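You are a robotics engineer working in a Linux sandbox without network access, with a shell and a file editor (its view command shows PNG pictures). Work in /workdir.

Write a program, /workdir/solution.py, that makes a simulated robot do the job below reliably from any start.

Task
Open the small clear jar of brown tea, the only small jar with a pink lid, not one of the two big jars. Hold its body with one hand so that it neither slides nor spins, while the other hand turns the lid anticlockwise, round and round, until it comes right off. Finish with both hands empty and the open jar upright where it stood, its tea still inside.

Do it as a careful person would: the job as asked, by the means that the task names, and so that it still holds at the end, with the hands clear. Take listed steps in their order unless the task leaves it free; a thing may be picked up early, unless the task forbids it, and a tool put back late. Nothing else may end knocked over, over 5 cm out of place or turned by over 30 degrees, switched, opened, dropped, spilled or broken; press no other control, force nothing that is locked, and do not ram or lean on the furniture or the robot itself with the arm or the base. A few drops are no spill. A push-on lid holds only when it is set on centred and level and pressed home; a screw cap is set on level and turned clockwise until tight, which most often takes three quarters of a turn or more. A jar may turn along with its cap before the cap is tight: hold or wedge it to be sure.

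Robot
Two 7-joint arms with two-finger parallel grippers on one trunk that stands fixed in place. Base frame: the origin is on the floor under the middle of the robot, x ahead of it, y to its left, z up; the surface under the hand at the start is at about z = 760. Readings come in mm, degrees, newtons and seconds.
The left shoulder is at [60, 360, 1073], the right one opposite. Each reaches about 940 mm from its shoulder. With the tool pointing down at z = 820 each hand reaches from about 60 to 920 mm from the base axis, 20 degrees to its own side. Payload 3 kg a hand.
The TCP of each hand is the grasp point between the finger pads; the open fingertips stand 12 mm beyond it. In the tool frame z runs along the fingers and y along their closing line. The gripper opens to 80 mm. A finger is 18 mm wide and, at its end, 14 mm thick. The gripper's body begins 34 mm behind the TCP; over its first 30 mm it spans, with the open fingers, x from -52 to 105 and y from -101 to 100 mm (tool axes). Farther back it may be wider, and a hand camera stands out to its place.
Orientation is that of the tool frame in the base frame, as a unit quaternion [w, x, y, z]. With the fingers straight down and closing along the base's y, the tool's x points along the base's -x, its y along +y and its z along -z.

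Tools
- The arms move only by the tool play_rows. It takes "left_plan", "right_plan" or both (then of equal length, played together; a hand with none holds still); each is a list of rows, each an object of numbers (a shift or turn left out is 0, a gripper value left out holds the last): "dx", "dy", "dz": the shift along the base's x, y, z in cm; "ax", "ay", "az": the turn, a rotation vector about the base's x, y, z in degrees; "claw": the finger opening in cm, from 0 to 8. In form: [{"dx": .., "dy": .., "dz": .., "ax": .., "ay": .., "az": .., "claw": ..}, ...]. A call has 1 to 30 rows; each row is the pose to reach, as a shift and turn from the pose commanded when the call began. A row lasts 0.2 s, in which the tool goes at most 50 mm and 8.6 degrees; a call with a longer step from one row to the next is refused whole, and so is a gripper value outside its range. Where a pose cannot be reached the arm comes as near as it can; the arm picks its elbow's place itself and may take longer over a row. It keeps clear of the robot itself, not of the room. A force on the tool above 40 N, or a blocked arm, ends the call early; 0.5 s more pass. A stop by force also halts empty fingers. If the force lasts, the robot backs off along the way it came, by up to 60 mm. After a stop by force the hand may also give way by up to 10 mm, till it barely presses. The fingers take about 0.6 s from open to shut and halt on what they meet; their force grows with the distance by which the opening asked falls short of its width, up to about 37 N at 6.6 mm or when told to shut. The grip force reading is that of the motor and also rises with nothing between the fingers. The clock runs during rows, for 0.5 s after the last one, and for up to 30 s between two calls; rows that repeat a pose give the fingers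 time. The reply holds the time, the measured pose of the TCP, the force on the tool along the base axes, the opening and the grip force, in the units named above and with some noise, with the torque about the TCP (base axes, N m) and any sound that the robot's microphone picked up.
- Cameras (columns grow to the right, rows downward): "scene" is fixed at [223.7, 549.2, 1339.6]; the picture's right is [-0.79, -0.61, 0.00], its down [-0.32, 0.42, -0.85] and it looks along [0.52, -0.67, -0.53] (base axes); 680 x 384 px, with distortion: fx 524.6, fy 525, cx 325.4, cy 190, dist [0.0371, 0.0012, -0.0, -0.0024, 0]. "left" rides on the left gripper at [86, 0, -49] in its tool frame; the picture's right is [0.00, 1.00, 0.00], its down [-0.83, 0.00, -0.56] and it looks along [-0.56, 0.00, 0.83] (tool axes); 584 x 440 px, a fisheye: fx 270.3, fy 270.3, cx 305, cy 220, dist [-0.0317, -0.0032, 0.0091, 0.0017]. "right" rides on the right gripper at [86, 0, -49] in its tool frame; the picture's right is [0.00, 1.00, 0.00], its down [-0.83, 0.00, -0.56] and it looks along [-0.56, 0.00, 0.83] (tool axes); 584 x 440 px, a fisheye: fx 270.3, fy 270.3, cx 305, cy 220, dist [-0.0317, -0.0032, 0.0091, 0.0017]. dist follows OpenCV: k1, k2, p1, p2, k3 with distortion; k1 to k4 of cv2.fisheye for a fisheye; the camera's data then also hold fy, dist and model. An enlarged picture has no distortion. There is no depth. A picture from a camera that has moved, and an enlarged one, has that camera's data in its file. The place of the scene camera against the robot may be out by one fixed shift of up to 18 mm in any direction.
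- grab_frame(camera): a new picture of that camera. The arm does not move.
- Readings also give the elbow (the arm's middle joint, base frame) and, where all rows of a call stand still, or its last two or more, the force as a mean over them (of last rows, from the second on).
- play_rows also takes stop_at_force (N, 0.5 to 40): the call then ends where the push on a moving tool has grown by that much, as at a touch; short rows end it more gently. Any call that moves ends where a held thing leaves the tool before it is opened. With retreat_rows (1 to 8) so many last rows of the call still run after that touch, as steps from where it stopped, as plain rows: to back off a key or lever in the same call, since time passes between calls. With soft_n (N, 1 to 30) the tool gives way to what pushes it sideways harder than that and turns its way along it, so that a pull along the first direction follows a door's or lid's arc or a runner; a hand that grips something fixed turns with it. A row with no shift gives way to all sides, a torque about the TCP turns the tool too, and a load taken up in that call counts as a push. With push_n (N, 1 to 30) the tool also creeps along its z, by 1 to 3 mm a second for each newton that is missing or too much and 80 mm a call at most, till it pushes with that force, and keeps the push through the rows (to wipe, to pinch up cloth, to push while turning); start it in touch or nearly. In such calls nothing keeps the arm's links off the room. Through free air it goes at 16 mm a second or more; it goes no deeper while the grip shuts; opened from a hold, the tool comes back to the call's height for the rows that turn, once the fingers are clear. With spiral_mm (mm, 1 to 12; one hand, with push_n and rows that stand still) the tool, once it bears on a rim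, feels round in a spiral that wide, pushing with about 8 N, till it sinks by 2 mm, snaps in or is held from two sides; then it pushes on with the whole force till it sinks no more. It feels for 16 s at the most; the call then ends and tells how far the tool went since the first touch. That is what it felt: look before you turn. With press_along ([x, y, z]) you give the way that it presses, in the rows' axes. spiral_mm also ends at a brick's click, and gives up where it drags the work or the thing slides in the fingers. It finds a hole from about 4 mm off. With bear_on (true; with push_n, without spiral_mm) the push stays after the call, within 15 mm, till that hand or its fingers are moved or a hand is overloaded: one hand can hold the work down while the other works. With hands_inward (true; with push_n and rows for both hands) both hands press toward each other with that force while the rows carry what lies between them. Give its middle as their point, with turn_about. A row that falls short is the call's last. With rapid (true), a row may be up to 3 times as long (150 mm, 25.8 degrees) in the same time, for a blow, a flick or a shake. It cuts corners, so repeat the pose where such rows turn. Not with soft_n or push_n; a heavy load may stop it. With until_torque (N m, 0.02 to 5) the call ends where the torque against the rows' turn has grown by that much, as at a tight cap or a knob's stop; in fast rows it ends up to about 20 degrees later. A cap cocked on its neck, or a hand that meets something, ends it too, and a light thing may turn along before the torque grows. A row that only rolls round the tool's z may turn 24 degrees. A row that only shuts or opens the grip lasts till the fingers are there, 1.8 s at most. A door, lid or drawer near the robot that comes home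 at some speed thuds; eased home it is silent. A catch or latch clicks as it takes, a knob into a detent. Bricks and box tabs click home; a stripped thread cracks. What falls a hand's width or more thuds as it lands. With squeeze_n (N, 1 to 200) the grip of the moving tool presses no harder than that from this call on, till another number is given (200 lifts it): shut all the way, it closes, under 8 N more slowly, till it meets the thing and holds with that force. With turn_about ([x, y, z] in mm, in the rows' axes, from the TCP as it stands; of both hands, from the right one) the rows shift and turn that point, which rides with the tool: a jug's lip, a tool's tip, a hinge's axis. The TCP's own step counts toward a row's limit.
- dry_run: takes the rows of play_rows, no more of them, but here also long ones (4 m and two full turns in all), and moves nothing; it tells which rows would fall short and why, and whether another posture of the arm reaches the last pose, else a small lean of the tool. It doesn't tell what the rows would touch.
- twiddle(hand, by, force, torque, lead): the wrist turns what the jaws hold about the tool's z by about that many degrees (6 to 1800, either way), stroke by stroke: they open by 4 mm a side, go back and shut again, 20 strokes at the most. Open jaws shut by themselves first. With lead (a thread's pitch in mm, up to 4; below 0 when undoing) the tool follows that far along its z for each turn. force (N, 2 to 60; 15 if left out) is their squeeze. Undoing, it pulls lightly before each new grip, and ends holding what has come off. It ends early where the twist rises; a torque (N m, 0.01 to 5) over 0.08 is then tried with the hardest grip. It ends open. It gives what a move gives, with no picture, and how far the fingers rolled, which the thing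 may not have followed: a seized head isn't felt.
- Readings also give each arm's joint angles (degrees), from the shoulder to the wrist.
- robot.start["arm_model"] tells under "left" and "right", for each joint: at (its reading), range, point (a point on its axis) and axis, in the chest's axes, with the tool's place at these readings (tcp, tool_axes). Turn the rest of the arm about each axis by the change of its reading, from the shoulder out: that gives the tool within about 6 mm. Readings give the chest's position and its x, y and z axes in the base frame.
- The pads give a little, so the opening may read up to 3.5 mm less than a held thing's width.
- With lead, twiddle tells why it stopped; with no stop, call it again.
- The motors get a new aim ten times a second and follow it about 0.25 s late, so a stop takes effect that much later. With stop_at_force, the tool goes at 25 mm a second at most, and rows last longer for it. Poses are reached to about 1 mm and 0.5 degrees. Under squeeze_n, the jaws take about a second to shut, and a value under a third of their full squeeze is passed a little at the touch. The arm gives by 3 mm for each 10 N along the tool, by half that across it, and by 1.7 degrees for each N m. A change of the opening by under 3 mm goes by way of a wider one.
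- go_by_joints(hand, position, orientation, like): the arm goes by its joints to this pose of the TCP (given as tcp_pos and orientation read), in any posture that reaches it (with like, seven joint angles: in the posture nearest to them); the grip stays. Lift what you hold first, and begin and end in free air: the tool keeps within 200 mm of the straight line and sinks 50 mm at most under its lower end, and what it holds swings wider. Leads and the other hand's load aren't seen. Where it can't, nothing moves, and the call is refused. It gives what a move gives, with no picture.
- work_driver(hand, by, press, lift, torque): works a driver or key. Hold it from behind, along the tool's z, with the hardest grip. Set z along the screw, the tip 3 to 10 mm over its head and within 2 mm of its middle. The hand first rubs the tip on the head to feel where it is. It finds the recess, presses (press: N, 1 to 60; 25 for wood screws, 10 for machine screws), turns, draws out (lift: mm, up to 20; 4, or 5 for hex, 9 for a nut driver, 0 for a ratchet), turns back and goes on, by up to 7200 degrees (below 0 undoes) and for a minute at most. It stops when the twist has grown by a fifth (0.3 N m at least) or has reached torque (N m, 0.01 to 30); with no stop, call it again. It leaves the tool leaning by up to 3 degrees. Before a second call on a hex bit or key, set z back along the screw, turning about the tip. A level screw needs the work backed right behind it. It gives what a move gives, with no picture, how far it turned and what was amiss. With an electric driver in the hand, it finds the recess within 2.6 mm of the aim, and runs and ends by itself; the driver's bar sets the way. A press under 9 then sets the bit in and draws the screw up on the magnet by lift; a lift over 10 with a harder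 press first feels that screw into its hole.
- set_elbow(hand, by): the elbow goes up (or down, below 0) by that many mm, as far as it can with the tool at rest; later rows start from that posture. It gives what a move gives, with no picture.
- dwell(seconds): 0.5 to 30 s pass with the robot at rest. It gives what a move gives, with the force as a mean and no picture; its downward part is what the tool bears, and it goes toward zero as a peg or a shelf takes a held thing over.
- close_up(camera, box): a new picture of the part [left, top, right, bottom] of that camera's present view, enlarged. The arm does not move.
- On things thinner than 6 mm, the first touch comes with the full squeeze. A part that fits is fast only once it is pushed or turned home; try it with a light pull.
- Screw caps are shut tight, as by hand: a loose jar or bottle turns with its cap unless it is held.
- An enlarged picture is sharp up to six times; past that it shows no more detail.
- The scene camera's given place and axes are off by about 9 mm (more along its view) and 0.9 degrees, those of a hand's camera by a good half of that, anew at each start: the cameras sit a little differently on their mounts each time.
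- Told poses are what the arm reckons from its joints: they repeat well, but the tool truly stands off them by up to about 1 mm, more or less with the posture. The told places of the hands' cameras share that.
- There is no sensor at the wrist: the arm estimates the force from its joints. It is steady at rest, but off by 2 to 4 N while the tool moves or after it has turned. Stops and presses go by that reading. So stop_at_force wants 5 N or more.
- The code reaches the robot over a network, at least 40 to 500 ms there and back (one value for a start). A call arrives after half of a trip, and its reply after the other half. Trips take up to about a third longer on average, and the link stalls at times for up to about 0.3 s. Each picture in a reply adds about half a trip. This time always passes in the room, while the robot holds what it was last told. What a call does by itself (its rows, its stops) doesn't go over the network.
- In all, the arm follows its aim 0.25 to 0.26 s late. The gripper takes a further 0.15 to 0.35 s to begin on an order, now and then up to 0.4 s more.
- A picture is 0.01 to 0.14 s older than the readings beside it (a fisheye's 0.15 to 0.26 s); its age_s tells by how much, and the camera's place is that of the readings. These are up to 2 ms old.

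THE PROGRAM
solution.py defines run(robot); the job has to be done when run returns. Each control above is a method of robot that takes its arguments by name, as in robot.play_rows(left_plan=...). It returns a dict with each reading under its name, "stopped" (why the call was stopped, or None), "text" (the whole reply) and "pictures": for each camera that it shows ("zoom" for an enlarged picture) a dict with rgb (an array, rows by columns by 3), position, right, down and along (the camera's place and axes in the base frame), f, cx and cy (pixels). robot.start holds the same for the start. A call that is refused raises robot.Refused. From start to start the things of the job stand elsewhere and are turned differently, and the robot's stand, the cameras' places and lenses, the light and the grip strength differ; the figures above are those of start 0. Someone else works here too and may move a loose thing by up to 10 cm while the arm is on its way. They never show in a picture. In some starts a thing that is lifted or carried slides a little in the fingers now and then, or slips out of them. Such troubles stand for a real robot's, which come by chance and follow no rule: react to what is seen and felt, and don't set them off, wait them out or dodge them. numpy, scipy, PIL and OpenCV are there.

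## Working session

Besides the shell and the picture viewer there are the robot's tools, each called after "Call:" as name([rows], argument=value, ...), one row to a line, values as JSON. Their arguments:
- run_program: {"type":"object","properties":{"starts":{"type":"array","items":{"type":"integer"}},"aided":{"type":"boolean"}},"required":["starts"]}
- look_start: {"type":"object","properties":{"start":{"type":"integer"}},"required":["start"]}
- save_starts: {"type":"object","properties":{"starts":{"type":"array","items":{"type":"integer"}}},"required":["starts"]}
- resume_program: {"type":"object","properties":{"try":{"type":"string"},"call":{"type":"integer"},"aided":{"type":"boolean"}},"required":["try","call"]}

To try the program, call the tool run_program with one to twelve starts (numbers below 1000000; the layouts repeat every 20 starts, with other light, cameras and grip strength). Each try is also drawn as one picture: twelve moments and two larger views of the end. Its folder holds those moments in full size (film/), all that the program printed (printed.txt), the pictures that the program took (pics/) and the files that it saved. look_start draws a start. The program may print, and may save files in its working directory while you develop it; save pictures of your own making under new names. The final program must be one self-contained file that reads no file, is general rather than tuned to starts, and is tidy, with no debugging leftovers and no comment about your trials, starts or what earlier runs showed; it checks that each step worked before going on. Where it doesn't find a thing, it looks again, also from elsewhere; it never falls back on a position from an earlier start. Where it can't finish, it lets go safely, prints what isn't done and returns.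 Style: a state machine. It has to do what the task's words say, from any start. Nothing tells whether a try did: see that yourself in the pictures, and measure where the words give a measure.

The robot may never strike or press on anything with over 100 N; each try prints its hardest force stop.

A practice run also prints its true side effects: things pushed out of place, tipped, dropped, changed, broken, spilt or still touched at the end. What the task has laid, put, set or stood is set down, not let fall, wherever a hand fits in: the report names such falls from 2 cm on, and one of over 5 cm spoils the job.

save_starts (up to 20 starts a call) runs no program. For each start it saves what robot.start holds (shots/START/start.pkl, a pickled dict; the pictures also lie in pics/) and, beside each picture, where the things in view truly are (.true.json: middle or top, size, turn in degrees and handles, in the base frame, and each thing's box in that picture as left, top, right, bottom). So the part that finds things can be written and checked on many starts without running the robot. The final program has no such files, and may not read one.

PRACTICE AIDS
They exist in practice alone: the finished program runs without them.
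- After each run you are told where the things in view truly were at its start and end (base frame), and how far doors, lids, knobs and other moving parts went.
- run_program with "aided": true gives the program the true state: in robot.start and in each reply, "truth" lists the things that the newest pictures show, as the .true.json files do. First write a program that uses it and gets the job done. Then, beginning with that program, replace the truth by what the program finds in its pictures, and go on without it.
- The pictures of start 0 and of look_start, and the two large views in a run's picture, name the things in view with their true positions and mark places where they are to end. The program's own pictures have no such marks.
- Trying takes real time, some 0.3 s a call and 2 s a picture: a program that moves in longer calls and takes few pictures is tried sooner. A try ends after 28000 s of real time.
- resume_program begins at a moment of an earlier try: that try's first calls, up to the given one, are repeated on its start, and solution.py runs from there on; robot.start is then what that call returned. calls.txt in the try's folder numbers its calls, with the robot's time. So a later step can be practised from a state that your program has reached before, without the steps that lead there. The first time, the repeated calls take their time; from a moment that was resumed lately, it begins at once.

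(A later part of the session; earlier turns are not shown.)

View /tmp/m_scene.jpg

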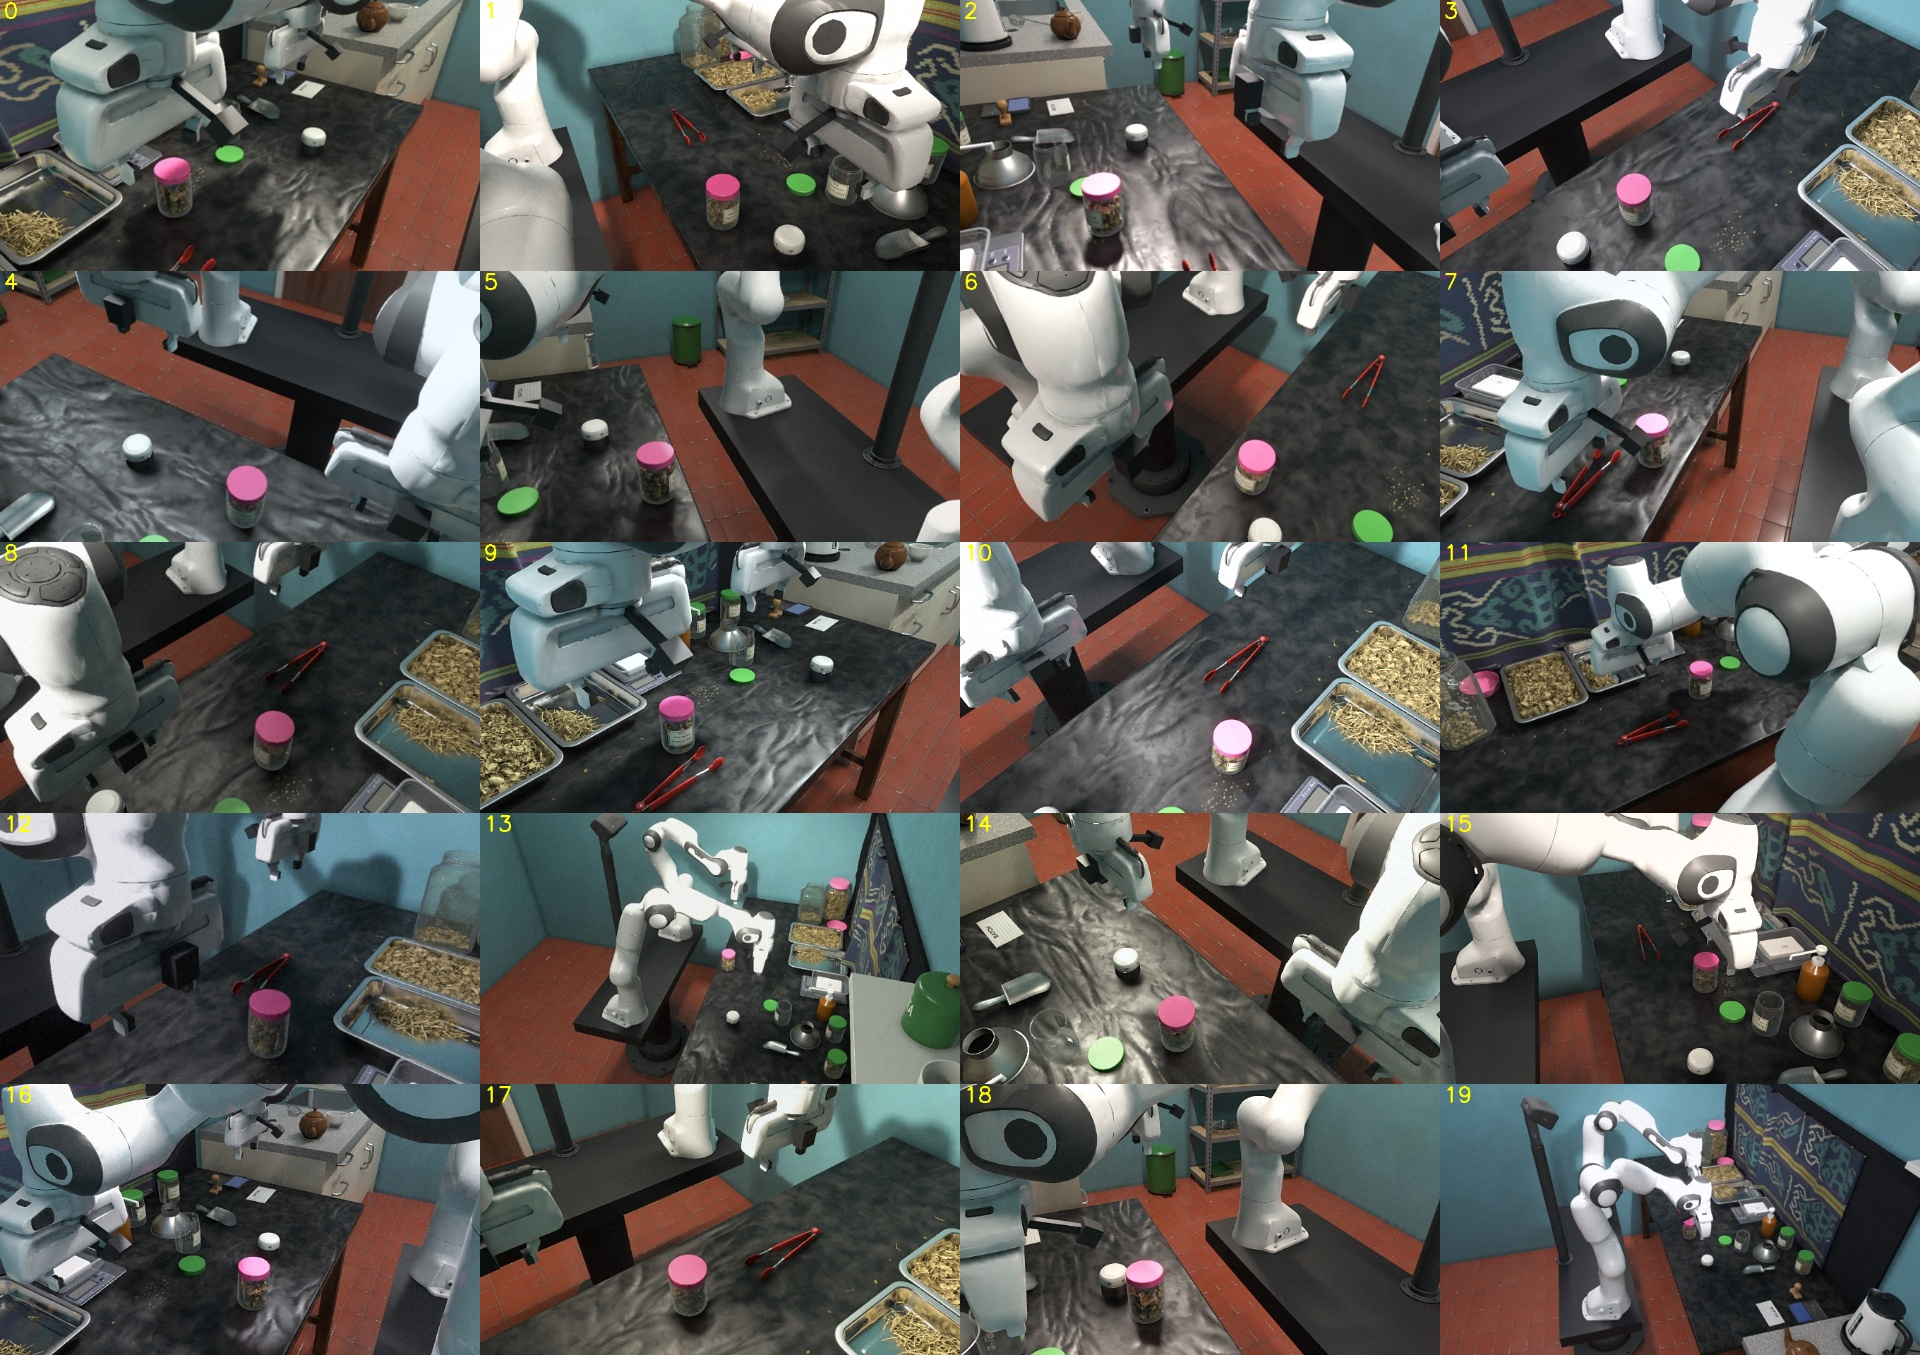

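View /tmp/m_left.jpg

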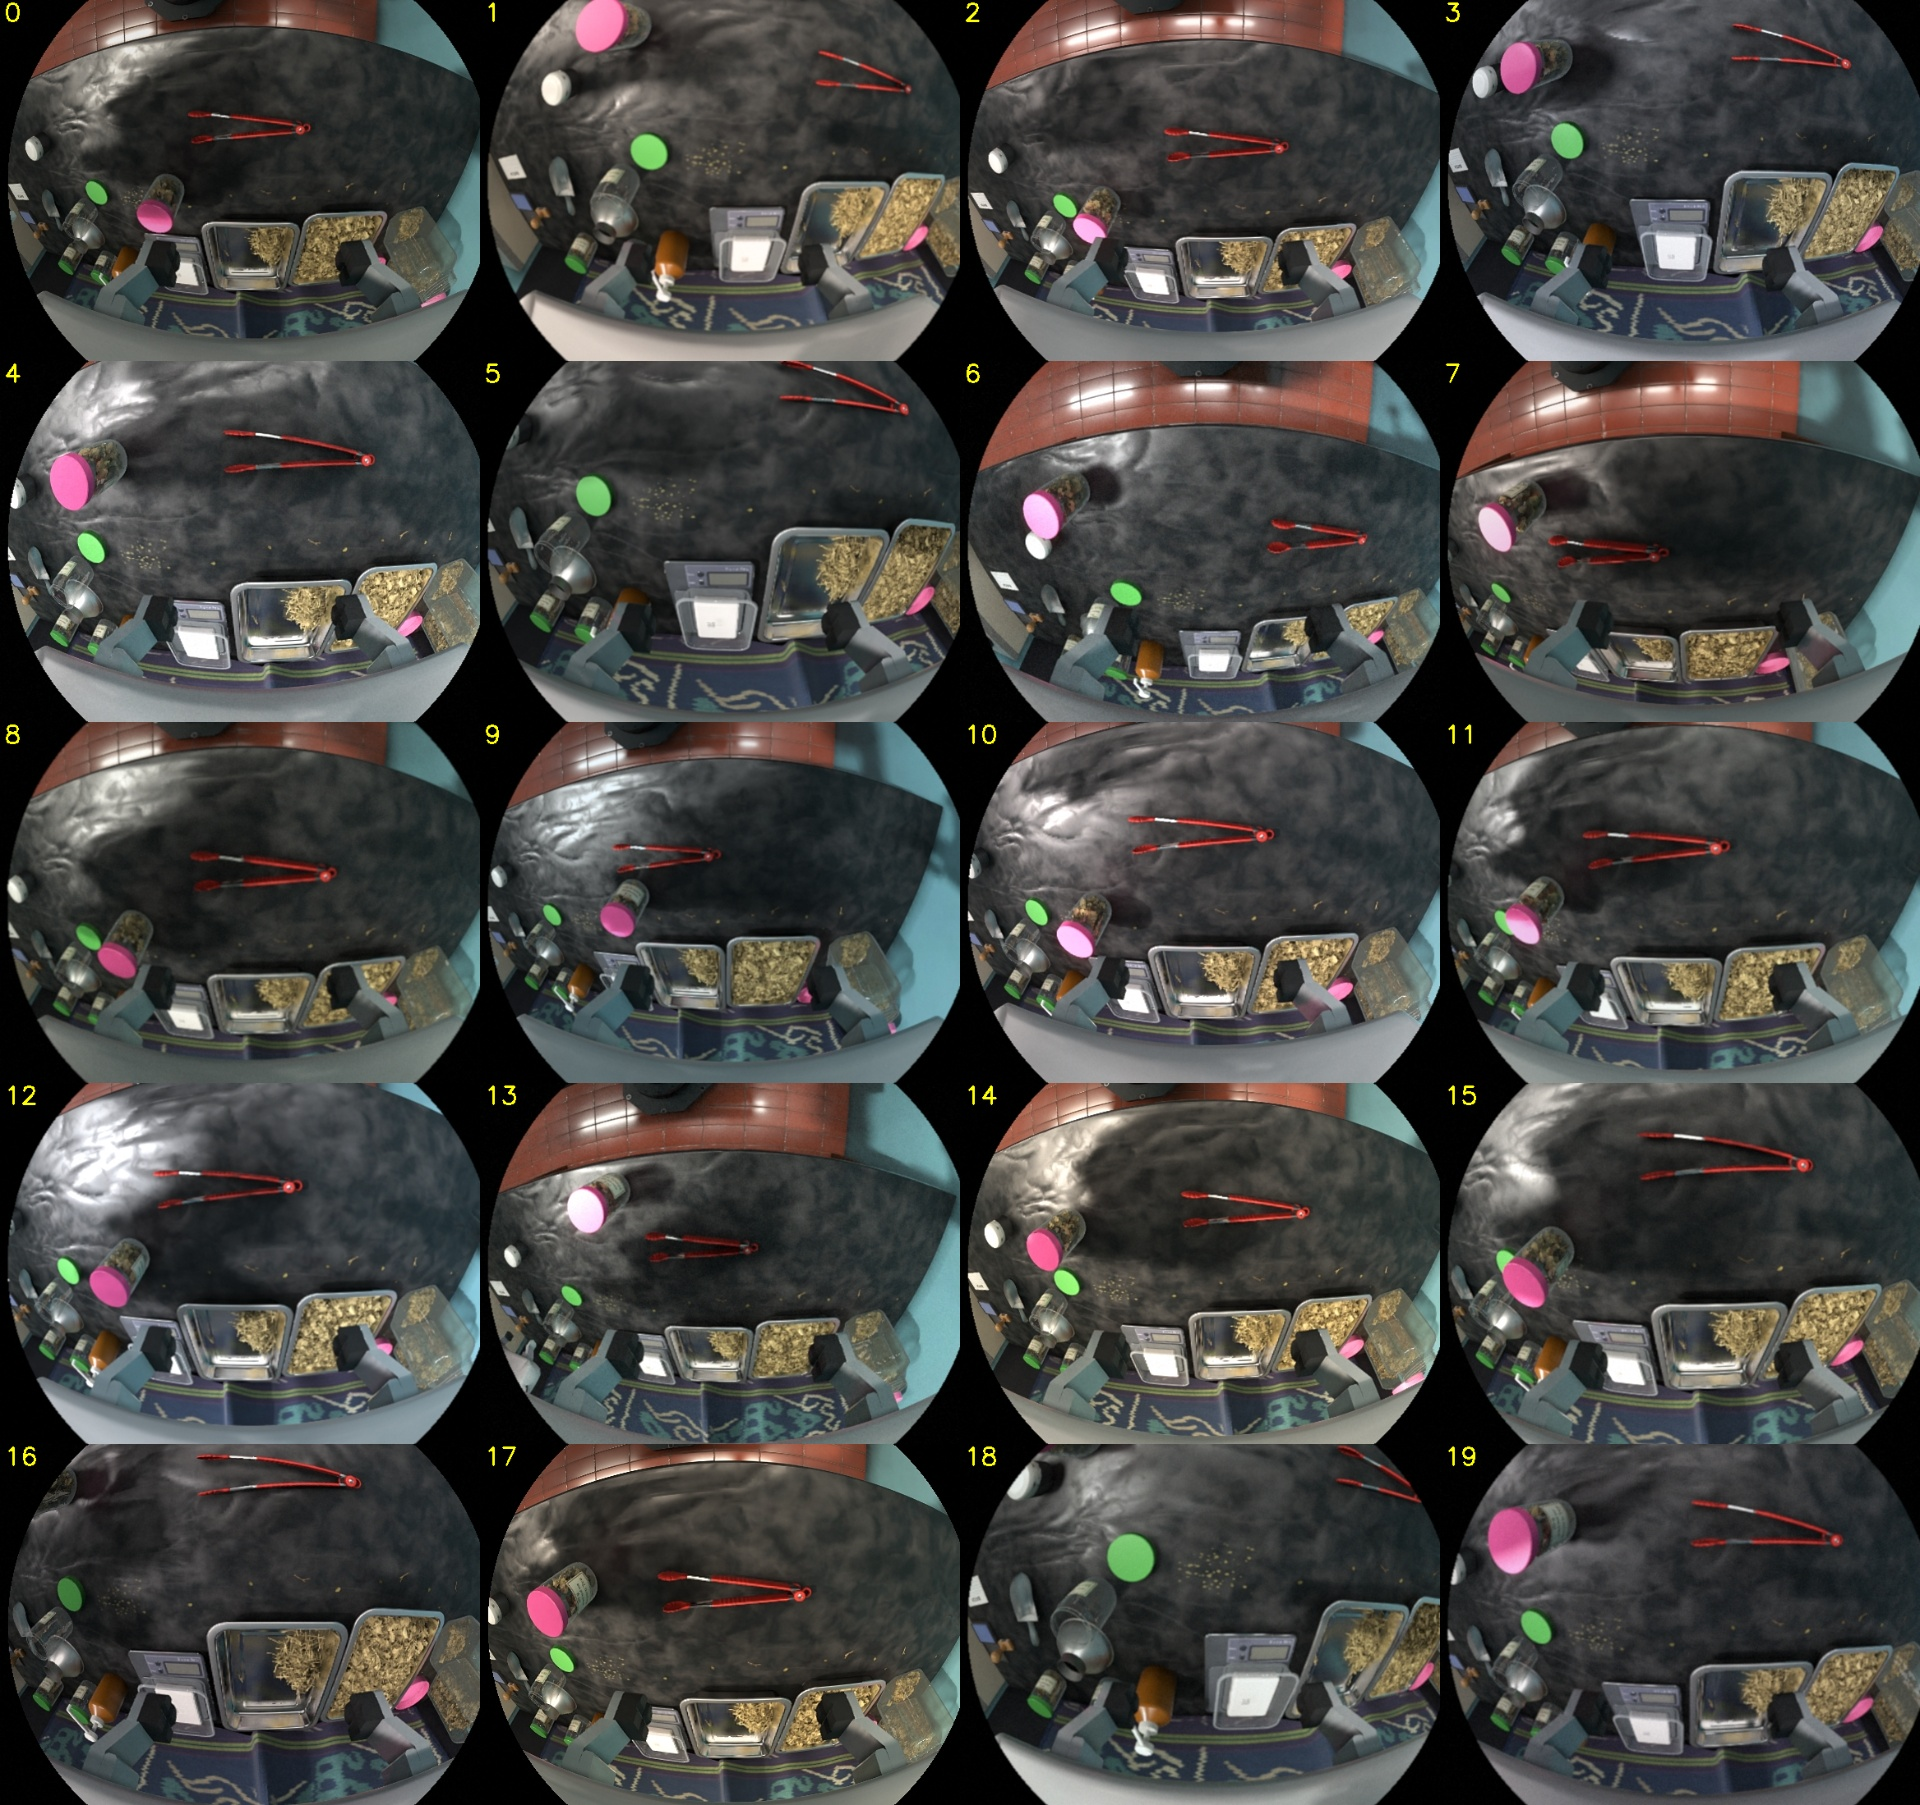

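```bash
mkdir -p /workdir/dev; cd /workdir/dev; cat > kin.py <<'E'
import numpy as np
from scipy.spatial.transform import Rotation as Rot
def rot(axis,deg):
    x,y,z=axis; K=np.array([[0,-z,y],[z,0,-x],[-y,x,0]]); a=np.radians(deg)
    return np.eye(3)+np.sin(a)*K+(1-np.cos(a))*K@K
class Arm:
    def __init__(s,start,hand):
        m=start['arm_model'][hand]; A=np.array(start['chest axes']).T; o=np.array(start['chest position'])
        s.at=np.array(m['at']); s.lo,s.hi=np.array(m['range']).T
        s.pt=np.array(m['point'])@A.T+o; s.ax=np.array(m['axis'])@A.T; s.ax/=np.linalg.norm(s.ax,axis=1)[:,None]
        s.tcp=A@np.array(m['tcp'])+o; s.R=A@np.array(m['tool_axes']).T
    def fk(s,q):
        R=np.eye(3); t=np.zeros(3); P=[];X=[]
        for p,a,d in zip(s.pt,s.ax,np.asarray(q)-s.at):
            P.append(R@p+t); X.append(R@a); r=rot(a,d); t=t+R@(p-r@p); R=R@r
        return R@s.tcp+t,R@s.R,np.array(P),np.array(X)
    def ik(s,p,R,q,it=80,margin=5):
        q=np.array(q,float); mid=(s.lo+s.hi)/2; half=(s.hi-s.lo)/2
        for i in range(it):
            t,r,P,X=s.fk(q)
            e=np.r_[(p-t)/300,Rot.from_matrix(R@r.T).as_rotvec()]
            J=np.vstack([np.cross(X,t-P).T/300,X.T])
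            Ji=J.T@np.linalg.inv(J@J.T+1e-3*np.eye(6))
            u=(q-mid)/half
            dq=Ji@e-(np.eye(7)-Ji@J)@(0.3*u**7)*(i<it-15)
            dq*=min(1,0.3/max(abs(dq).max(),1e-9))
            q=np.clip(q+np.degrees(dq),s.lo+margin,s.hi-margin)
        return q,np.linalg.norm(e)
def side(az,tilt):
    a,t=np.radians([az,tilt]); z=np.array([np.cos(a)*np.cos(t),np.sin(a)*np.cos(t),-np.sin(t)])
    x=np.array([np.cos(a)*np.sin(t),np.sin(a)*np.sin(t),np.cos(t)]); return np.c_[x,np.cross(z,x),z]
E
cat > t1.py <<'E'
from kin import *
import pickle
np.set_printoptions(precision=0,suppress=True,linewidth=200)
d=pickle.load(open('../shots/0/start.pkl','rb'))
A=Arm(d,'left')
for s in (1,5,7):
    e=pickle.load(open(f'../shots/{s}/start.pkl','rb')); print(A.fk(e['left_joint angles'])[0],e['left_tcp_pos'])
for jar in [(400,0),(420,-150),(430,150),(550,0),(640,220),(740,40)]:
    print(jar)
    for az in range(-150,31,15):
        R=side(az,3); p=np.r_[jar,825]-6*R[:,2]
        best=None
        for seed in ([0,20,0,130,70,90,30],[0,20,0,130,-70,90,-30],[0,20,0,130,70,90,-150],[0,20,0,130,-70,90,-150],[0,20,0,130,70,90,100],[0,20,0,130,-70,90,100]):
            q,e=A.ik(p,R,seed)
            if e<3e-3:
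                m=np.minimum(q-A.lo,A.hi-q).min()
                if best is None or m>best[0]: best=(m,q,A.fk(q)[2][3],A.fk(q)[2][4])
        print('  ',az,best)
E
time python3 t1.py
```

```text
[ 573.   10. 1067.] [573.8, 10.5, 1067.9]
[ 628.  145. 1025.] [627.1, 144.4, 1024.5]
[ 470.  457. 1006.] [470.2, 457.5, 1006.5]
(400, 0)
   -150 (np.float64(49.26405130260197), array([ 23.,  50.,   1., 102.,  56., 103.,  24.]), array([ 330.,  242., 1214.]), array([563., 135., 917.]))
   -135 (np.float64(54.7293999625764), array([ 20.,  44.,   2., 113.,  67.,  95.,  21.]), array([ 321.,  260., 1242.]), array([525., 170., 918.]))
   -120 (np.float64(50.08933864895603), array([ 17.,  40.,   5., 124.,  79.,  87.,  17.]), array([ 312.,  277., 1264.]), array([482., 193., 920.]))
   -105 (np.float64(40.99226032845314), array([  6.,  37.,  15., 133.,  91.,  77.,  11.]), array([ 309.,  310., 1278.]), array([438., 205., 922.]))
   -90 (np.float64(34.18135252341085), array([-12.,  40.,  34., 140., 104.,  65.,   0.]), array([ 318.,  369., 1273.]), array([400., 208., 924.]))
   -75 (np.float64(28.832919954142085), array([-17.,  41.,  39., 145., 123.,  66., -12.]), array([ 320.,  382., 1270.]), array([364., 206., 922.]))
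   -60 (np.float64(26.450758937075477), array([-34.,  58.,  53., 148., 136.,  60., -36.]), array([ 341.,  472., 1196.]), array([341., 207., 907.]))
   -45 (np.float64(19.551396563575196), array([-42.,  76.,  54., 150., 144.,  67., -59.]), array([ 341.,  524., 1103.]), array([304., 202., 882.]))
   -30 (np.float64(24.971091627706272), array([ 108.,   41.,  -40.,  149., -139.,   72.,   20.]), array([  32.,  102., 1271.]), array([205.,  78., 919.]))
   -15 (np.float64(27.92106203838867), array([  75.,   31.,   -9.,  146., -127.,   82.,    0.]), array([ 132.,  138., 1302.]), array([199.,  54., 924.]))
   0 (np.float64(33.96893277931284), array([  56.,   34.,   13.,  140., -114.,   91.,   -9.]), array([ 182.,  150., 1291.]), array([192.,  14., 923.]))
   15 (np.float64(42.53224093494234), array([  50.,   39.,   21.,  131., -100.,   98.,  -14.]), array([ 204.,  144., 1271.]), array([193., -34., 922.]))
   30 (np.float64(52.80668331907739), array([ 48.,  44.,  24., 121., -88., 105., -16.]), array([ 218.,  134., 1248.]), array([207., -83., 921.]))
(420, -150)
   -150 (np.float64(36.73076991035812), array([ 30.,  62.,   6.,  78.,  64., 100.,  38.]), array([ 330.,  191., 1147.]), array([574.,   1., 905.]))
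   -135 (np.float64(44.63632764107694), array([27., 54.,  9., 94., 74., 88., 33.]), array([ 325.,  209., 1191.]), array([534.,  31., 910.]))
   -120 (np.float64(50.33135300183231), array([ 24.,  49.,  13., 106.,  87.,  77.,  26.]), array([ 318.,  225., 1221.]), array([491.,  50., 915.]))
   -105 (np.float64(53.73565847473041), array([ 19.,  45.,  20., 116., 102.,  68.,  17.]), array([ 314.,  241., 1240.]), array([449.,  58., 920.]))
   -90 (np.float64(46.96709955276938), array([  6.,  48.,  36., 121., 117.,  57.,   2.]), array([ 334.,  284., 1235.]), array([417.,  58., 924.]))
   -75 (np.float64(30.47761124018956), array([-10.,  61.,  52., 124., 134.,  48., -23.]), array([ 367.,  346., 1184.]), array([399.,  60., 917.]))
   -60 (np.float64(14.861563968372565), array([-17.,  74.,  58., 127., 149.,  54., -48.]), array([ 382.,  386., 1120.]), array([372.,  64., 895.]))
   -45 (np.float64(16.541147538319677), array([ 119.,   61.,  -52.,  127., -147.,   56.,   33.]), array([ -26.,   65., 1182.]), array([238., -36., 910.]))
   -30 (np.float64(29.393521558494456), array([  96.,   44.,  -30.,  125., -135.,   62.,    4.]), array([  71.,   87., 1252.]), array([237., -51., 924.]))
   -15 (np.float64(42.435909063568616), array([  75.,   41.,   -6.,  121., -122.,   74.,  -13.]), array([ 138.,  104., 1260.]), array([224., -76., 922.]))
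   0 (np.float64(54.34704542522766), array([  63.,   45.,   10.,  114., -110.,   86.,  -23.]), array([ 174.,  104., 1241.]), array([ 212., -116.,  917.]))
   15 (np.float64(48.33878783873178), array([ 62.,  51.,  15., 103., -97.,  95., -28.]), array([ 183.,   91., 1212.]), array([ 208., -164.,  914.]))
   30 (np.float64(41.53001473221199), array([ 64.,  57.,  14.,  89., -85., 104., -32.]), array([ 179.,   74., 1176.]), array([ 216., -214.,  911.]))
(430, 150)
   -150 (np.float64(50.59938010167111), array([  9.,  48.,  -1., 104.,  42., 109.,  18.]), array([ 348.,  314., 1221.]), array([597., 277., 920.]))
   -135 (np.float64(55.19353658844928), array([  3.,  44.,   2., 114.,  50., 100.,  18.]), array([ 338.,  343., 1244.]), array([558., 317., 920.]))
   -120 (np.float64(50.6370467425491), array([ 10.,  40.,  -8., 123.,  65.,  99.,  13.]), array([ 323.,  325., 1263.]), array([516., 341., 922.]))
   -105 (np.float64(41.37344419233901), array([ 52.,  54., -50., 133.,  97., 124.,   9.]), array([ 285.,  172., 1217.]), array([470., 355., 923.]))
   -90 (np.float64(32.174659213671504), array([  2.,  32.,  -1., 142.,  90.,  88.,   6.]), array([ 298.,  355., 1297.]), array([421., 358., 924.]))
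   -75 (np.float64(24.84411897402981), array([-21.,  32.,  20., 149., 102.,  76.,  -2.]), array([ 288.,  417., 1300.]), array([378., 352., 924.]))
   -60 (np.float64(18.68300169290154), array([-24.,  32.,  25., 155., 119.,  78., -10.]), array([ 284.,  422., 1302.]), array([339., 338., 923.]))
   -45 (np.float64(15.807363013898964), array([-51.,  47.,  46., 158., 130.,  69., -30.]), array([ 277.,  531., 1247.]), array([314., 329., 912.]))
   -30 (np.float64(14.938706121627632), array([-68.,  72.,  49., 159., 135.,  66., -58.]), array([ 237.,  631., 1118.]), array([285., 320., 883.]))
   -15 (np.float64(15.00184624669464), array([ 104.,   43.,  -43.,  159., -133.,   74.,   28.]), array([  50.,   94., 1262.]), array([218., 164., 914.]))
   0 (np.float64(17.50105047759422), array([  65.,   29.,  -10.,  156., -124.,   86.,    7.]), array([ 167.,  164., 1312.]), array([222., 140., 923.]))
   15 (np.float64(23.50142789232919), array([  44.,   30.,   12.,  150., -111.,   93.,   -2.]), array([ 212.,  189., 1306.]), array([228.,  99., 924.]))
   30 (np.float64(31.597688118129412), array([ 38.,  34.,  20., 142., -96.,  97.,  -6.]), array([ 233.,  190., 1292.]), array([245.,  54., 923.]))
(550, 0)
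   -150 (np.float64(25.72274366226374), array([ 16.,  73.,   3.,  57.,  55., 118.,  41.]), array([ 372.,  265., 1085.]), array([702., 155., 902.]))
   -135 (np.float64(37.263393622540534), array([ 16.,  62.,   1.,  79.,  65., 105.,  36.]), array([ 366.,  273., 1150.]), array([661., 184., 907.]))
   -120 (np.float64(45.33361196198353), array([15., 54.,  1., 94., 75., 94., 31.]), array([ 353.,  281., 1194.]), array([615., 204., 911.]))
   -105 (np.float64(51.541511212634425), array([ 13.,  47.,   4., 107.,  88.,  84.,  26.]), array([ 340.,  291., 1226.]), array([567., 211., 915.]))
   -90 (np.float64(55.96518562810958), array([  9.,  43.,  10., 117., 102.,  76.,  18.]), array([ 330.,  304., 1248.]), array([522., 208., 920.]))
   -75 (np.float64(48.662548896300024), array([ -6.,  43.,  27., 124., 115.,  64.,   6.]), array([ 333.,  350., 1252.]), array([487., 199., 924.]))
   -60 (np.float64(35.054818845095355), array([-28.,  57.,  50., 126., 129.,  50., -18.]), array([ 350.,  442., 1200.]), array([470., 194., 920.]))
   -45 (np.float64(18.36569991558548), array([-36.,  70.,  57., 129., 146.,  53., -43.]), array([ 353.,  488., 1141.]), array([444., 190., 901.]))
   -30 (np.float64(15.62800409237937), array([ 108.,   69.,  -57.,  130., -148.,   56.,   44.]), array([  31.,   43., 1144.]), array([338.,  52., 899.]))
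   -15 (np.float64(27.93060069082759), array([  90.,   48.,  -40.,  128., -136.,   59.,   13.]), array([ 116.,   84., 1238.]), array([344.,  35., 922.]))
   0 (np.float64(40.69360540018785), array([  64.,   39.,  -14.,  125., -123.,   71.,   -8.]), array([ 191.,  131., 1266.]), array([342.,  13., 923.]))
   15 (np.float64(53.3215028081426), array([  50.,   42.,    4.,  119., -111.,   83.,  -19.]), array([ 231.,  148., 1254.]), array([341., -26., 919.]))
   30 (np.float64(51.96724412400543), array([ 47.,  47.,  10., 109., -97.,  91., -25.]), array([ 245.,  140., 1229.]), array([351., -72., 916.]))
(640, 220)
   -150 None
   -135 (np.float64(20.328279205187584), array([ -6.,  79.,   4.,  47.,  51., 125.,  42.]), array([ 385.,  388., 1054.]), array([746., 410., 901.]))
   -120 (np.float64(34.138762926573804), array([ -6.,  65.,   1.,  72.,  60., 111.,  36.]), array([ 379.,  395., 1133.]), array([699., 427., 907.]))
   -105 (np.float64(42.92100203597131), array([ -7.,  56.,  -0.,  90.,  70., 100.,  32.]), array([ 366.,  398., 1181.]), array([649., 434., 911.]))
   -90 (np.float64(49.748757631006036), array([ -8.,  49.,   1., 103.,  82.,  90.,  27.]), array([ 351.,  400., 1217.]), array([600., 429., 914.]))
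   -75 (np.float64(55.18870450290715), array([ -6.,  44.,  -0., 114.,  97.,  84.,  22.]), array([ 337.,  389., 1244.]), array([555., 413., 918.]))
   -60 (np.float64(51.1927118211503), array([-17.,  41.,  13., 123., 110.,  73.,  13.]), array([ 321.,  419., 1260.]), array([519., 390., 922.]))
   -45 (np.float64(38.590608289917384), array([-29.,  42.,  28., 128., 125.,  65.,  -0.]), array([ 310.,  455., 1261.]), array([493., 367., 924.]))
   -30 (np.float64(24.861777137657157), array([-51.,  56.,  50., 131., 139.,  55., -26.]), array([ 293.,  548., 1205.]), array([478., 357., 915.]))
   -15 (np.float64(13.504217928719129), array([-63.,  76.,  59., 133., 150.,  59., -53.]), array([ 268.,  609., 1108.]), array([455., 343., 889.]))
   0 (np.float64(22.825331352271405), array([  83.,   62.,  -54.,  131., -141.,   53.,   33.]), array([ 164.,   69., 1178.]), array([431., 172., 910.]))
   15 (np.float64(35.22946968077824), array([  58.,   42.,  -30.,  129., -129.,   64.,    3.]), array([ 236.,  157., 1259.]), array([440., 162., 924.]))
   30 (np.float64(48.80927260651539), array([  39.,   39.,   -8.,  124., -115.,   75.,  -12.]), array([ 274.,  205., 1265.]), array([450., 132., 922.]))
(740, 40)
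   -150 None
   -135 None
   -120 None
   -105 (np.float64(23.372042653378543), array([ 7., 76.,  2., 54., 81., 92., 50.]), array([ 384.,  315., 1072.]), array([729., 260., 892.]))
   -90 (np.float64(35.06798506850732), array([ 4., 64.,  9., 76., 89., 76., 40.]), array([ 378.,  326., 1139.]), array([683., 249., 903.]))
   -75 (np.float64(40.693302964202694), array([ -1.,  58.,  18.,  88., 101.,  62.,  30.]), array([ 371.,  341., 1172.]), array([644., 230., 913.]))
   -60 (np.float64(40.67024663664785), array([-10.,  58.,  31.,  95., 115.,  49.,  13.]), array([ 369.,  371., 1179.]), array([618., 210., 922.]))
   -45 (np.float64(31.08026301793356), array([-22.,  67.,  49.,  97., 133.,  39., -14.]), array([ 372.,  422., 1146.]), array([608., 202., 921.]))
   -30 (np.float64(11.450612975359519), array([-30.,  78.,  58., 100., 153.,  44., -43.]), array([ 371.,  457., 1098.]), array([589., 197., 900.]))
   -15 (np.float64(17.59624953830061), array([  78.,   73.,  -55.,   99., -146.,   41.,   33.]), array([ 193.,   65., 1118.]), array([526.,  48., 910.]))
   0 (np.float64(37.323419112243826), array([  67.,   62.,  -41.,   97., -127.,   43.,    2.]), array([ 230.,   98., 1168.]), array([532.,  38., 924.]))
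   15 (np.float64(43.89243057547366), array([  50.,   55.,  -17.,   94., -114.,   59.,  -22.]), array([ 275.,  143., 1189.]), array([530.,  18., 918.]))
   30 (np.float64(40.32834497758016), array([  42.,   59.,   -4.,   85., -103.,   73.,  -35.]), array([ 297.,  156., 1167.]), array([534., -21., 908.]))
real	0m9.374s
user	0m9.303s
sys	0m0.089s
```

```bash
cd /workdir/dev; cat > exp_lib.py <<'E'
import cv2
np.set_printoptions(precision=1,suppress=True,linewidth=200)
def down(yaw):
    return rot([0,0,1],yaw)@np.diag([-1.,1,-1])
def quat(R): return np.roll(Rot.from_matrix(R).as_quat(),1).tolist()
class X:
    def __init__(s,robot):
        s.r=robot; s.last=dict(robot.start); s.arm={h:Arm(robot.start,h) for h in('left','right')} if 'arm_model' in robot.start else None
    def call(s,name,**k):
        o=getattr(s.r,name)(**k); s.last.update(o); return o
    def pose(s,h): return np.array(s.last[h+'_tcp_pos']),Rot.from_quat(np.roll(s.last[h+'_orientation'],-1)).as_matrix()
    def rows(s,h,p,R,step=25,ang=7):
        p0,R0=s.pose(h); d=p-p0; v=np.degrees(Rot.from_matrix(R@R0.T).as_rotvec())
        n=int(max(1,np.ceil(np.linalg.norm(d)/step),np.ceil(np.linalg.norm(v)/ang))); n=min(n,30)
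        return [dict(zip(('dx','dy','dz','ax','ay','az'),map(float,np.r_[d/10,v]*(i+1)/n))) for i in range(n)]
    def move(s,h,p,R,step=25,ang=7,**k):
        o=s.call('play_rows',**{h+'_plan':s.rows(h,p,R,step,ang)},**k); s.show('move',h,o); return o
    def show(s,t,h,o):
        print(t,h,o['time_s'],o['stopped'],[o.get(h+k) for k in('_tcp_pos','_ft_force','_torque','_gripper_width','_finger_force','_joint angles')],list(o.get('pictures',{})))
    def joints(s,h,p,R,seed):
        q,e=s.arm[h].ik(p,R,seed); print('ik',q,e)
        o=s.call('go_by_joints',hand=h,position=list(map(float,p)),orientation=quat(R),like=q.tolist()); s.show('joints',h,o); return o
    def zoom(s,p,half=70):
        c=s.r.start['pictures']['scene']; d=p-c['position']; u=c['cx']+c['f']*(d@c['right'])/(d@c['along']); v=c['cy']+c['f']*(d@c['down'])/(d@c['along'])
        return s.r.close_up(camera='scene',box=[int(max(0,u-half*1.4)),int(max(0,v-half)),int(min(680,u+half*1.4)),int(min(384,v+half))])
E
cat > e1.py <<'E'
def run(robot):
    x=X(robot)
    print(robot.start['truth'] if len(str(robot.start['truth']))<300 else str(robot.start['truth'])[:300])
    T=robot.start['truth']; T=T['things'] if isinstance(T,dict) else T
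    jar=np.array([t for t in T if 'filled brown' in t['name']][0]['centre'][:2])
    x.move('right',np.array([450,-350,1100.]),down(0))
    R=side(0,0); g=np.r_[jar,825]-7*R[:,2]; pre=g-65*R[:,2]
    o=x.joints('left',pre+[60,0,200],R,[56,34,13,140,-114,91,-9]); print(o['text'])
    x.move('left',pre+[0,0,100],R); x.move('left',pre,R,stop_at_force=10)
    x.zoom(pre+[0,0,30],110); robot.grab_frame(camera='left')
    o=x.move('left',g,R,stop_at_force=8); print(o['text'])
    robot.grab_frame(camera='left')
    o=x.call('play_rows',left_plan=[{'claw':0}]); print(o['text'])
    o=x.zoom(g+[0,0,40],70); print(o['text'],{k:v for k,v in o['pictures']['zoom'].items() if k!='rgb'})
    for yaw in (180,):
        o=x.joints('right',np.array([450,-250,1100.]),down(yaw),[15,0,0,130,0,50,-160])
    x.move('right',np.r_[jar,1000],down(180))
    robot.grab_frame(camera='right')
    for yaw in (120,135,150,165,180,195,210,225,240):
        r=x.rows('right',np.r_[jar,1000],down(yaw),ang=90)[-1]
        rows=[r]+[dict(r,dz=-float(i)) for i in np.arange(6,14.1,.5)]
        print(yaw,robot.dry_run(right_plan=rows)['text'])
    x.move('right',np.r_[jar,890],down(180),stop_at_force=8)
    x.zoom(g+[0,0,60],70)
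    robot.grab_frame(camera='left')
    o=x.move('right',np.r_[jar,866],down(180),stop_at_force=8); print(o['text'])
    x.zoom(g+[0,0,60],70)
    robot.grab_frame(camera='left');robot.grab_frame(camera='right')
E
cat kin.py exp_lib.py e1.py > ../solution.py
```

```text
(no output)
```

Call:
run_program(starts=[5], aided=true)

```text
start 5: the program ran to its end; ended at 42 s after 29 calls; force stops 0; side effects: pack is still touched; picture: runs/002_start5/film.png
truly, at the start (base frame, mm): filled brown tea jar middle [388.0, -35.0, 812.0], turned -106.0 degrees; dial middle [500.0, -250.0, 808.0], turned to 0.0 degrees (shut 0.0, open 355.0); kitchen timer middle [500.0, -250.0, 777.0], turned -90.0 degrees; scale tare button middle [821.0, 86.0, 777.0], slid to -0.0 (shut 0.0, open 2.0); tongs middle [511.0, 305.0, 775.0], turned -90.0 degrees; small screw lid middle [388.0, -35.0, 860.0], turned -106.0 degrees; open packing jar middle [725.0, -165.0, 812.0], turned -75.0 degrees; small screw lid middle [660.0, -90.0, 767.0], turned -90.0 degrees; tea scoop middle [745.0, -350.0, 777.0], turned -8.0 degrees; syrup pump middle [903.0, -80.0, 924.0], slid to -0.0 (shut 0.0, open 13.0); filter bag pack middle [931.0, 112.0, 797.0]; weighing tub middle [933.0, 112.0, 803.0], turned -92.0 degrees; stalk tray middle [866.0, 315.0, 782.0], turned -90.0 degrees; kitchen scale middle [909.0, 100.0, 770.0], turned -90.0 degrees; wide funnel middle [840.0, -235.0, 798.0], turned -90.0 degrees; syrup bottle middle [920.0, -80.0, 826.0], turned -90.0 degrees
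truly, at the end (base frame, mm): filled brown tea jar middle [388.0, -35.0, 812.0], turned -106.0 degrees; small screw lid middle [388.0, -35.0, 860.0], turned -106.0 degrees; dial middle [500.0, -250.0, 808.0], turned to 0.0 degrees (shut 0.0, open 355.0); kitchen timer middle [500.0, -250.0, 777.0], turned -90.0 degrees; small screw lid middle [660.0, -90.0, 767.0], turned -90.0 degrees; open packing jar middle [725.0, -165.0, 812.0], turned -75.0 degrees; tongs middle [511.0, 305.0, 775.0], turned -90.0 degrees
truly, parts that move: dial turns from 0 (shut) to 355 (open) degrees: 0 at the start, 0 to 0 on the way, 0 at the end; scale tare button slides from 0 (shut) to 2 (open) mm: -0 at the start, -0 to -0 on the way, -0 at the end; syrup pump slides from 0 (shut) to 13 (open) mm: -0 at the start, -0 to -0 on the way, -0 at the end
4.7, -113.0, 97.6, -12.0]
left_elbow: [192.0, 137.1, 1271.9]
right_tcp_pos: [449.9, -350.0, 1099.7]
right_orientation: [-0.001, -0.001, 1.0, 0.0]
right_ft_force: [0.2, 0.7, 0.7]
right_mean force: [0.37, 0.91, 0.62]
right_torque: [0.04, -0.03, 0.15]
right_gripper_width: 80.0
right_finger_force: 0.0
right_joint angles: [0.5, -29.1, 0.9, 143.4, 0.4, 65.8, 1.0]
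right_elbow: [-22.0, -359.1, 1389.1]
left joints allow a turn about the tool's z of: [200.0, -160.0]
chest position: [-0.0, 0.3, 1073.0]
chest axes: [[1.0, 0.0, 0.0], [0.0, 1.0, 0.0], [0.0, 0.0, 1.0]]
2.76 times; it has an f, cx and cy of its own {'position': array([ 482.1,  571.5, 1336.4]), 'right': array([-1. ,  0.3,  0. ]), 'down': array([ 0.2,  0.5, -0.9]), 'along': array([-0.3, -0.8, -0.5]), 'f': 1446.6, 'cx': 516.2, 'cy': 2.6, 'age_s': 0.067}
ik [  32.8  -27.3  -15.4  140.9   -7.7   65.7 -157.7] 1.2203593631955216e-15
joints right 23.7 None [[450.2, -250.0, 1100.4], [1.5, -0.9, 1.1], [0.35, 0.48, 0.4], 80.0, 0.0, [33.9, -27.5, -16.3, 141.0, -8.3, 65.7, -157.2]] []
move right 27.2 None [[387.4, -35.2, 1000.0], [1.0, -1.6, 2.6], [0.29, 0.27, 0.29], 80.0, 0.0, [66.6, -9.8, -21.7, 140.2, -4.6, 49.4, -131.6]] []
120 every row is in reach
135 every row is in reach
150 every row is in reach
165 every row is in reach
180 every row is in reach
195 every row is in reach
210 every row is in reach
225 every row is in reach
240 every row is in reach
move right 37.5 None [[388.6, -34.9, 889.6], [-0.2, 0.2, 0.0], [0.12, -0.03, 0.18], 80.0, 0.2, [139.4, -38.2, -97.8, 140.7, -54.9, 48.3, -97.6]] []
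move right 40.4 None [[387.4, -34.7, 865.7], [-0.3, -0.4, 0.7], [0.01, 0.01, 0.08], 80.0, 0.0, [143.9, -38.9, -103.5, 140.2, -57.7, 46.5, -95.5]] []
time_s: 40.4
left_tcp_pos: [380.6, -35.0, 824.6]
left_orientation: [-0.001, 0.707, 0.001, 0.707]
left_ft_force: [1.0, -0.8, 1.0]
left_torque: [-0.05, 0.05, -0.08]
left_gripper_width: 73.1
left_finger_force: 40.6
left_joint angles: [53.4, 38.5, 18.9, 134.7, -113.0, 97.6, -12.1]
left_elbow: [192.0, 137.1, 1271.9]
right_tcp_pos: [387.4, -34.7, 865.7]
right_orientation: [0.003, 1.0, -0.001, 0.0]
right_ft_force: [-0.3, -0.4, 0.7]
right_torque: [0.01, 0.01, 0.08]
right_gripper_width: 80.0
right_finger_force: 0.0
right_joint angles: [143.9, -38.9, -103.5, 140.2, -57.7, 46.5, -95.5]
right_elbow: [280.0, -420.8, 1306.8]
right joints allow a turn about the tool's z of: [230.0, -120.0]
chest position: [-0.0, 0.3, 1073.0]
chest axes: [[1.0, 0.0, 0.0], [0.0, 1.0, 0.0], [0.0, 0.0, 1.0]]
```

```bash
cd /workdir/runs/002_start5; ls . pics film; cat calls.txt | cut -c1-200; grep -E "^(move|joints|ik|\[|\{)" printed.txt; sed -n 5,25p printed.txt
```

```text
.:
calls.txt
film
film.png
pics
printed.txt
solution.py

film:
00_0s.png
01_5s.png
02_5s.png
03_12s.png
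04_19s.png
05_19s.png
06_24s.png
07_24s.png
08_29s.png
09_37s.png
10_37s.png
11_42s.png

pics:
000_left.json
000_left.png
000_right.json
000_right.png
000_scene.json
000_scene.png
007_zoom.json
007_zoom.png
008_left.json
008_left.png
010_left.json
010_left.png
013_zoom.json
013_zoom.png
017_right.json
017_right.png
030_zoom.json
030_zoom.png
031_left.json
031_left.png
033_zoom.json
033_zoom.png
034_left.json
034_left.png
035_right.json
035_right.png
1 1.7 s play_rows
2 5.2 s go_by_joints
3 7.0 s play_rows
4 11.8 s play_rows
5 12.1 s close_up
6 12.6 s grab_frame
7 16.1 s play_rows
8 16.4 s grab_frame
9 18.5 s play_rows
10 18.8 s close_up
11 23.7 s go_by_joints
12 27.2 s play_rows
13 27.5 s grab_frame
14 28.0 s dry_run
15 28.4 s dry_run
16 28.7 s dry_run
17 29.0 s dry_run
18 29.3 s dry_run
19 29.6 s dry_run
20 30.0 s dry_run
21 30.3 s dry_run
22 30.6 s dry_run
23 37.5 s play_rows
24 38.0 s close_up
25 38.5 s grab_frame
26 40.4 s play_rows
27 40.7 s close_up
28 41.2 s grab_frame
29 41.7 s grab_frame
[{'name': 'filled brown tea jar', 'centre': [388.0, -35.0, 812.0], 'size': [76.0, 76.0, 105.0], 'yaw': -106.0, 'tilt': 0, 'foot_top_z': [760.0, 865.0]}, {'name': 'dial', 'centre': [500.0, -250.0, 808.0], 'moves': 'turns', 'axis': [0.0, 0.0, -1.0], 'pivot': [500.0, -250.0, 799.0], 'now': 0.0, 'shut_o
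move right 1.7 None [[450.1, -350.2, 1099.3], [1.6, 2.3, -1.3], [-0.14, 0.44, 0.23], 80.0, 0.0, [0.5, -29.2, 0.8, 143.5, 0.5, 65.7, 0.9]] []
ik [  55.5    2.6   17.3  146.  -105.2   81.7  -30.5] 1.0777392413907744e-15
joints left 5.2 None [[375.7, -35.1, 1025.3], [1.5, -6.2, 3.3], [-0.15, 0.17, 0.36], 80.0, 0.0, [47.3, 2.7, 25.6, 146.0, -105.1, 82.2, -30.8]] []
move left 7.0 None [[315.6, -34.2, 924.9], [2.7, -4.0, 2.3], [-0.11, 0.11, 0.09], 80.0, 0.0, [53.4, 20.0, 28.7, 144.9, -101.9, 96.0, -18.8]] []
move left 11.8 None [[317.1, -35.4, 825.0], [-2.8, -3.0, -0.4], [-0.04, -0.03, 0.65], 80.0, 0.0, [57.1, 38.9, 23.9, 137.0, -106.1, 102.5, -10.2]] []
move left 16.1 None [[380.8, -35.0, 824.5], [0.2, 0.4, 1.5], [0.01, 0.13, -0.43], 80.0, 0.1, [53.4, 38.5, 18.9, 134.7, -113.0, 97.6, -12.1]] []
ik [  32.8  -27.3  -15.4  140.9   -7.7   65.7 -157.7] 1.2203593631955216e-15
joints right 23.7 None [[450.2, -250.0, 1100.4], [1.5, -0.9, 1.1], [0.35, 0.48, 0.4], 80.0, 0.0, [33.9, -27.5, -16.3, 141.0, -8.3, 65.7, -157.2]] []
move right 27.2 None [[387.4, -35.2, 1000.0], [1.0, -1.6, 2.6], [0.29, 0.27, 0.29], 80.0, 0.0, [66.6, -9.8, -21.7, 140.2, -4.6, 49.4, -131.6]] []
move right 37.5 None [[388.6, -34.9, 889.6], [-0.2, 0.2, 0.0], [0.12, -0.03, 0.18], 80.0, 0.2, [139.4, -38.2, -97.8, 140.7, -54.9, 48.3, -97.6]] []
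move right 40.4 None [[387.4, -34.7, 865.7], [-0.3, -0.4, 0.7], [0.01, 0.01, 0.08], 80.0, 0.0, [143.9, -38.9, -103.5, 140.2, -57.7, 46.5, -95.5]] []
time_s: 5.2
left_tcp_pos: [375.7, -35.1, 1025.3]
left_orientation: [-0.001, 0.707, 0.0, 0.707]
left_ft_force: [1.5, -6.2, 3.3]
left_torque: [-0.15, 0.17, 0.36]
left_gripper_width: 80.0
left_finger_force: 0.0
left_joint angles: [47.3, 2.7, 25.6, 146.0, -105.1, 82.2, -30.8]
left_elbow: [94.1, 270.1, 1385.0]
right_tcp_pos: [449.9, -350.1, 1099.6]
right_orientation: [-0.001, -0.001, 1.0, 0.0]
right_ft_force: [1.0, 0.3, 1.0]
right_torque: [0.13, 0.18, 0.26]
right_gripper_width: 80.0
right_finger_force: 0.1
right_joint angles: [0.5, -29.1, 0.9, 143.4, 0.4, 65.8, 1.0]
right_elbow: [-22.0, -359.1, 1389.1]
chest position: [-0.0, 0.2, 1073.0]
chest axes: [[1.0, 0.0, 0.0], [0.0, 1.0, 0.0001], [0.0, -0.0001, 1.0]]
move left 7.0 None [[315.6, -34.2, 924.9], [2.7, -4.0, 2.3], [-0.11, 0.11, 0.09], 80.0, 0.0, [53.4, 20.0, 28.7, 144.9, -101.9, 96.0, -18.8]] []
move left 11.8 None [[317.1, -35.4, 825.0], [-2.8, -3.0, -0.4], [-0.04, -0.03, 0.65], 80.0, 0.0, [57.1, 38.9, 23.9, 137.0, -106.1, 102.5, -10.2]] []
```

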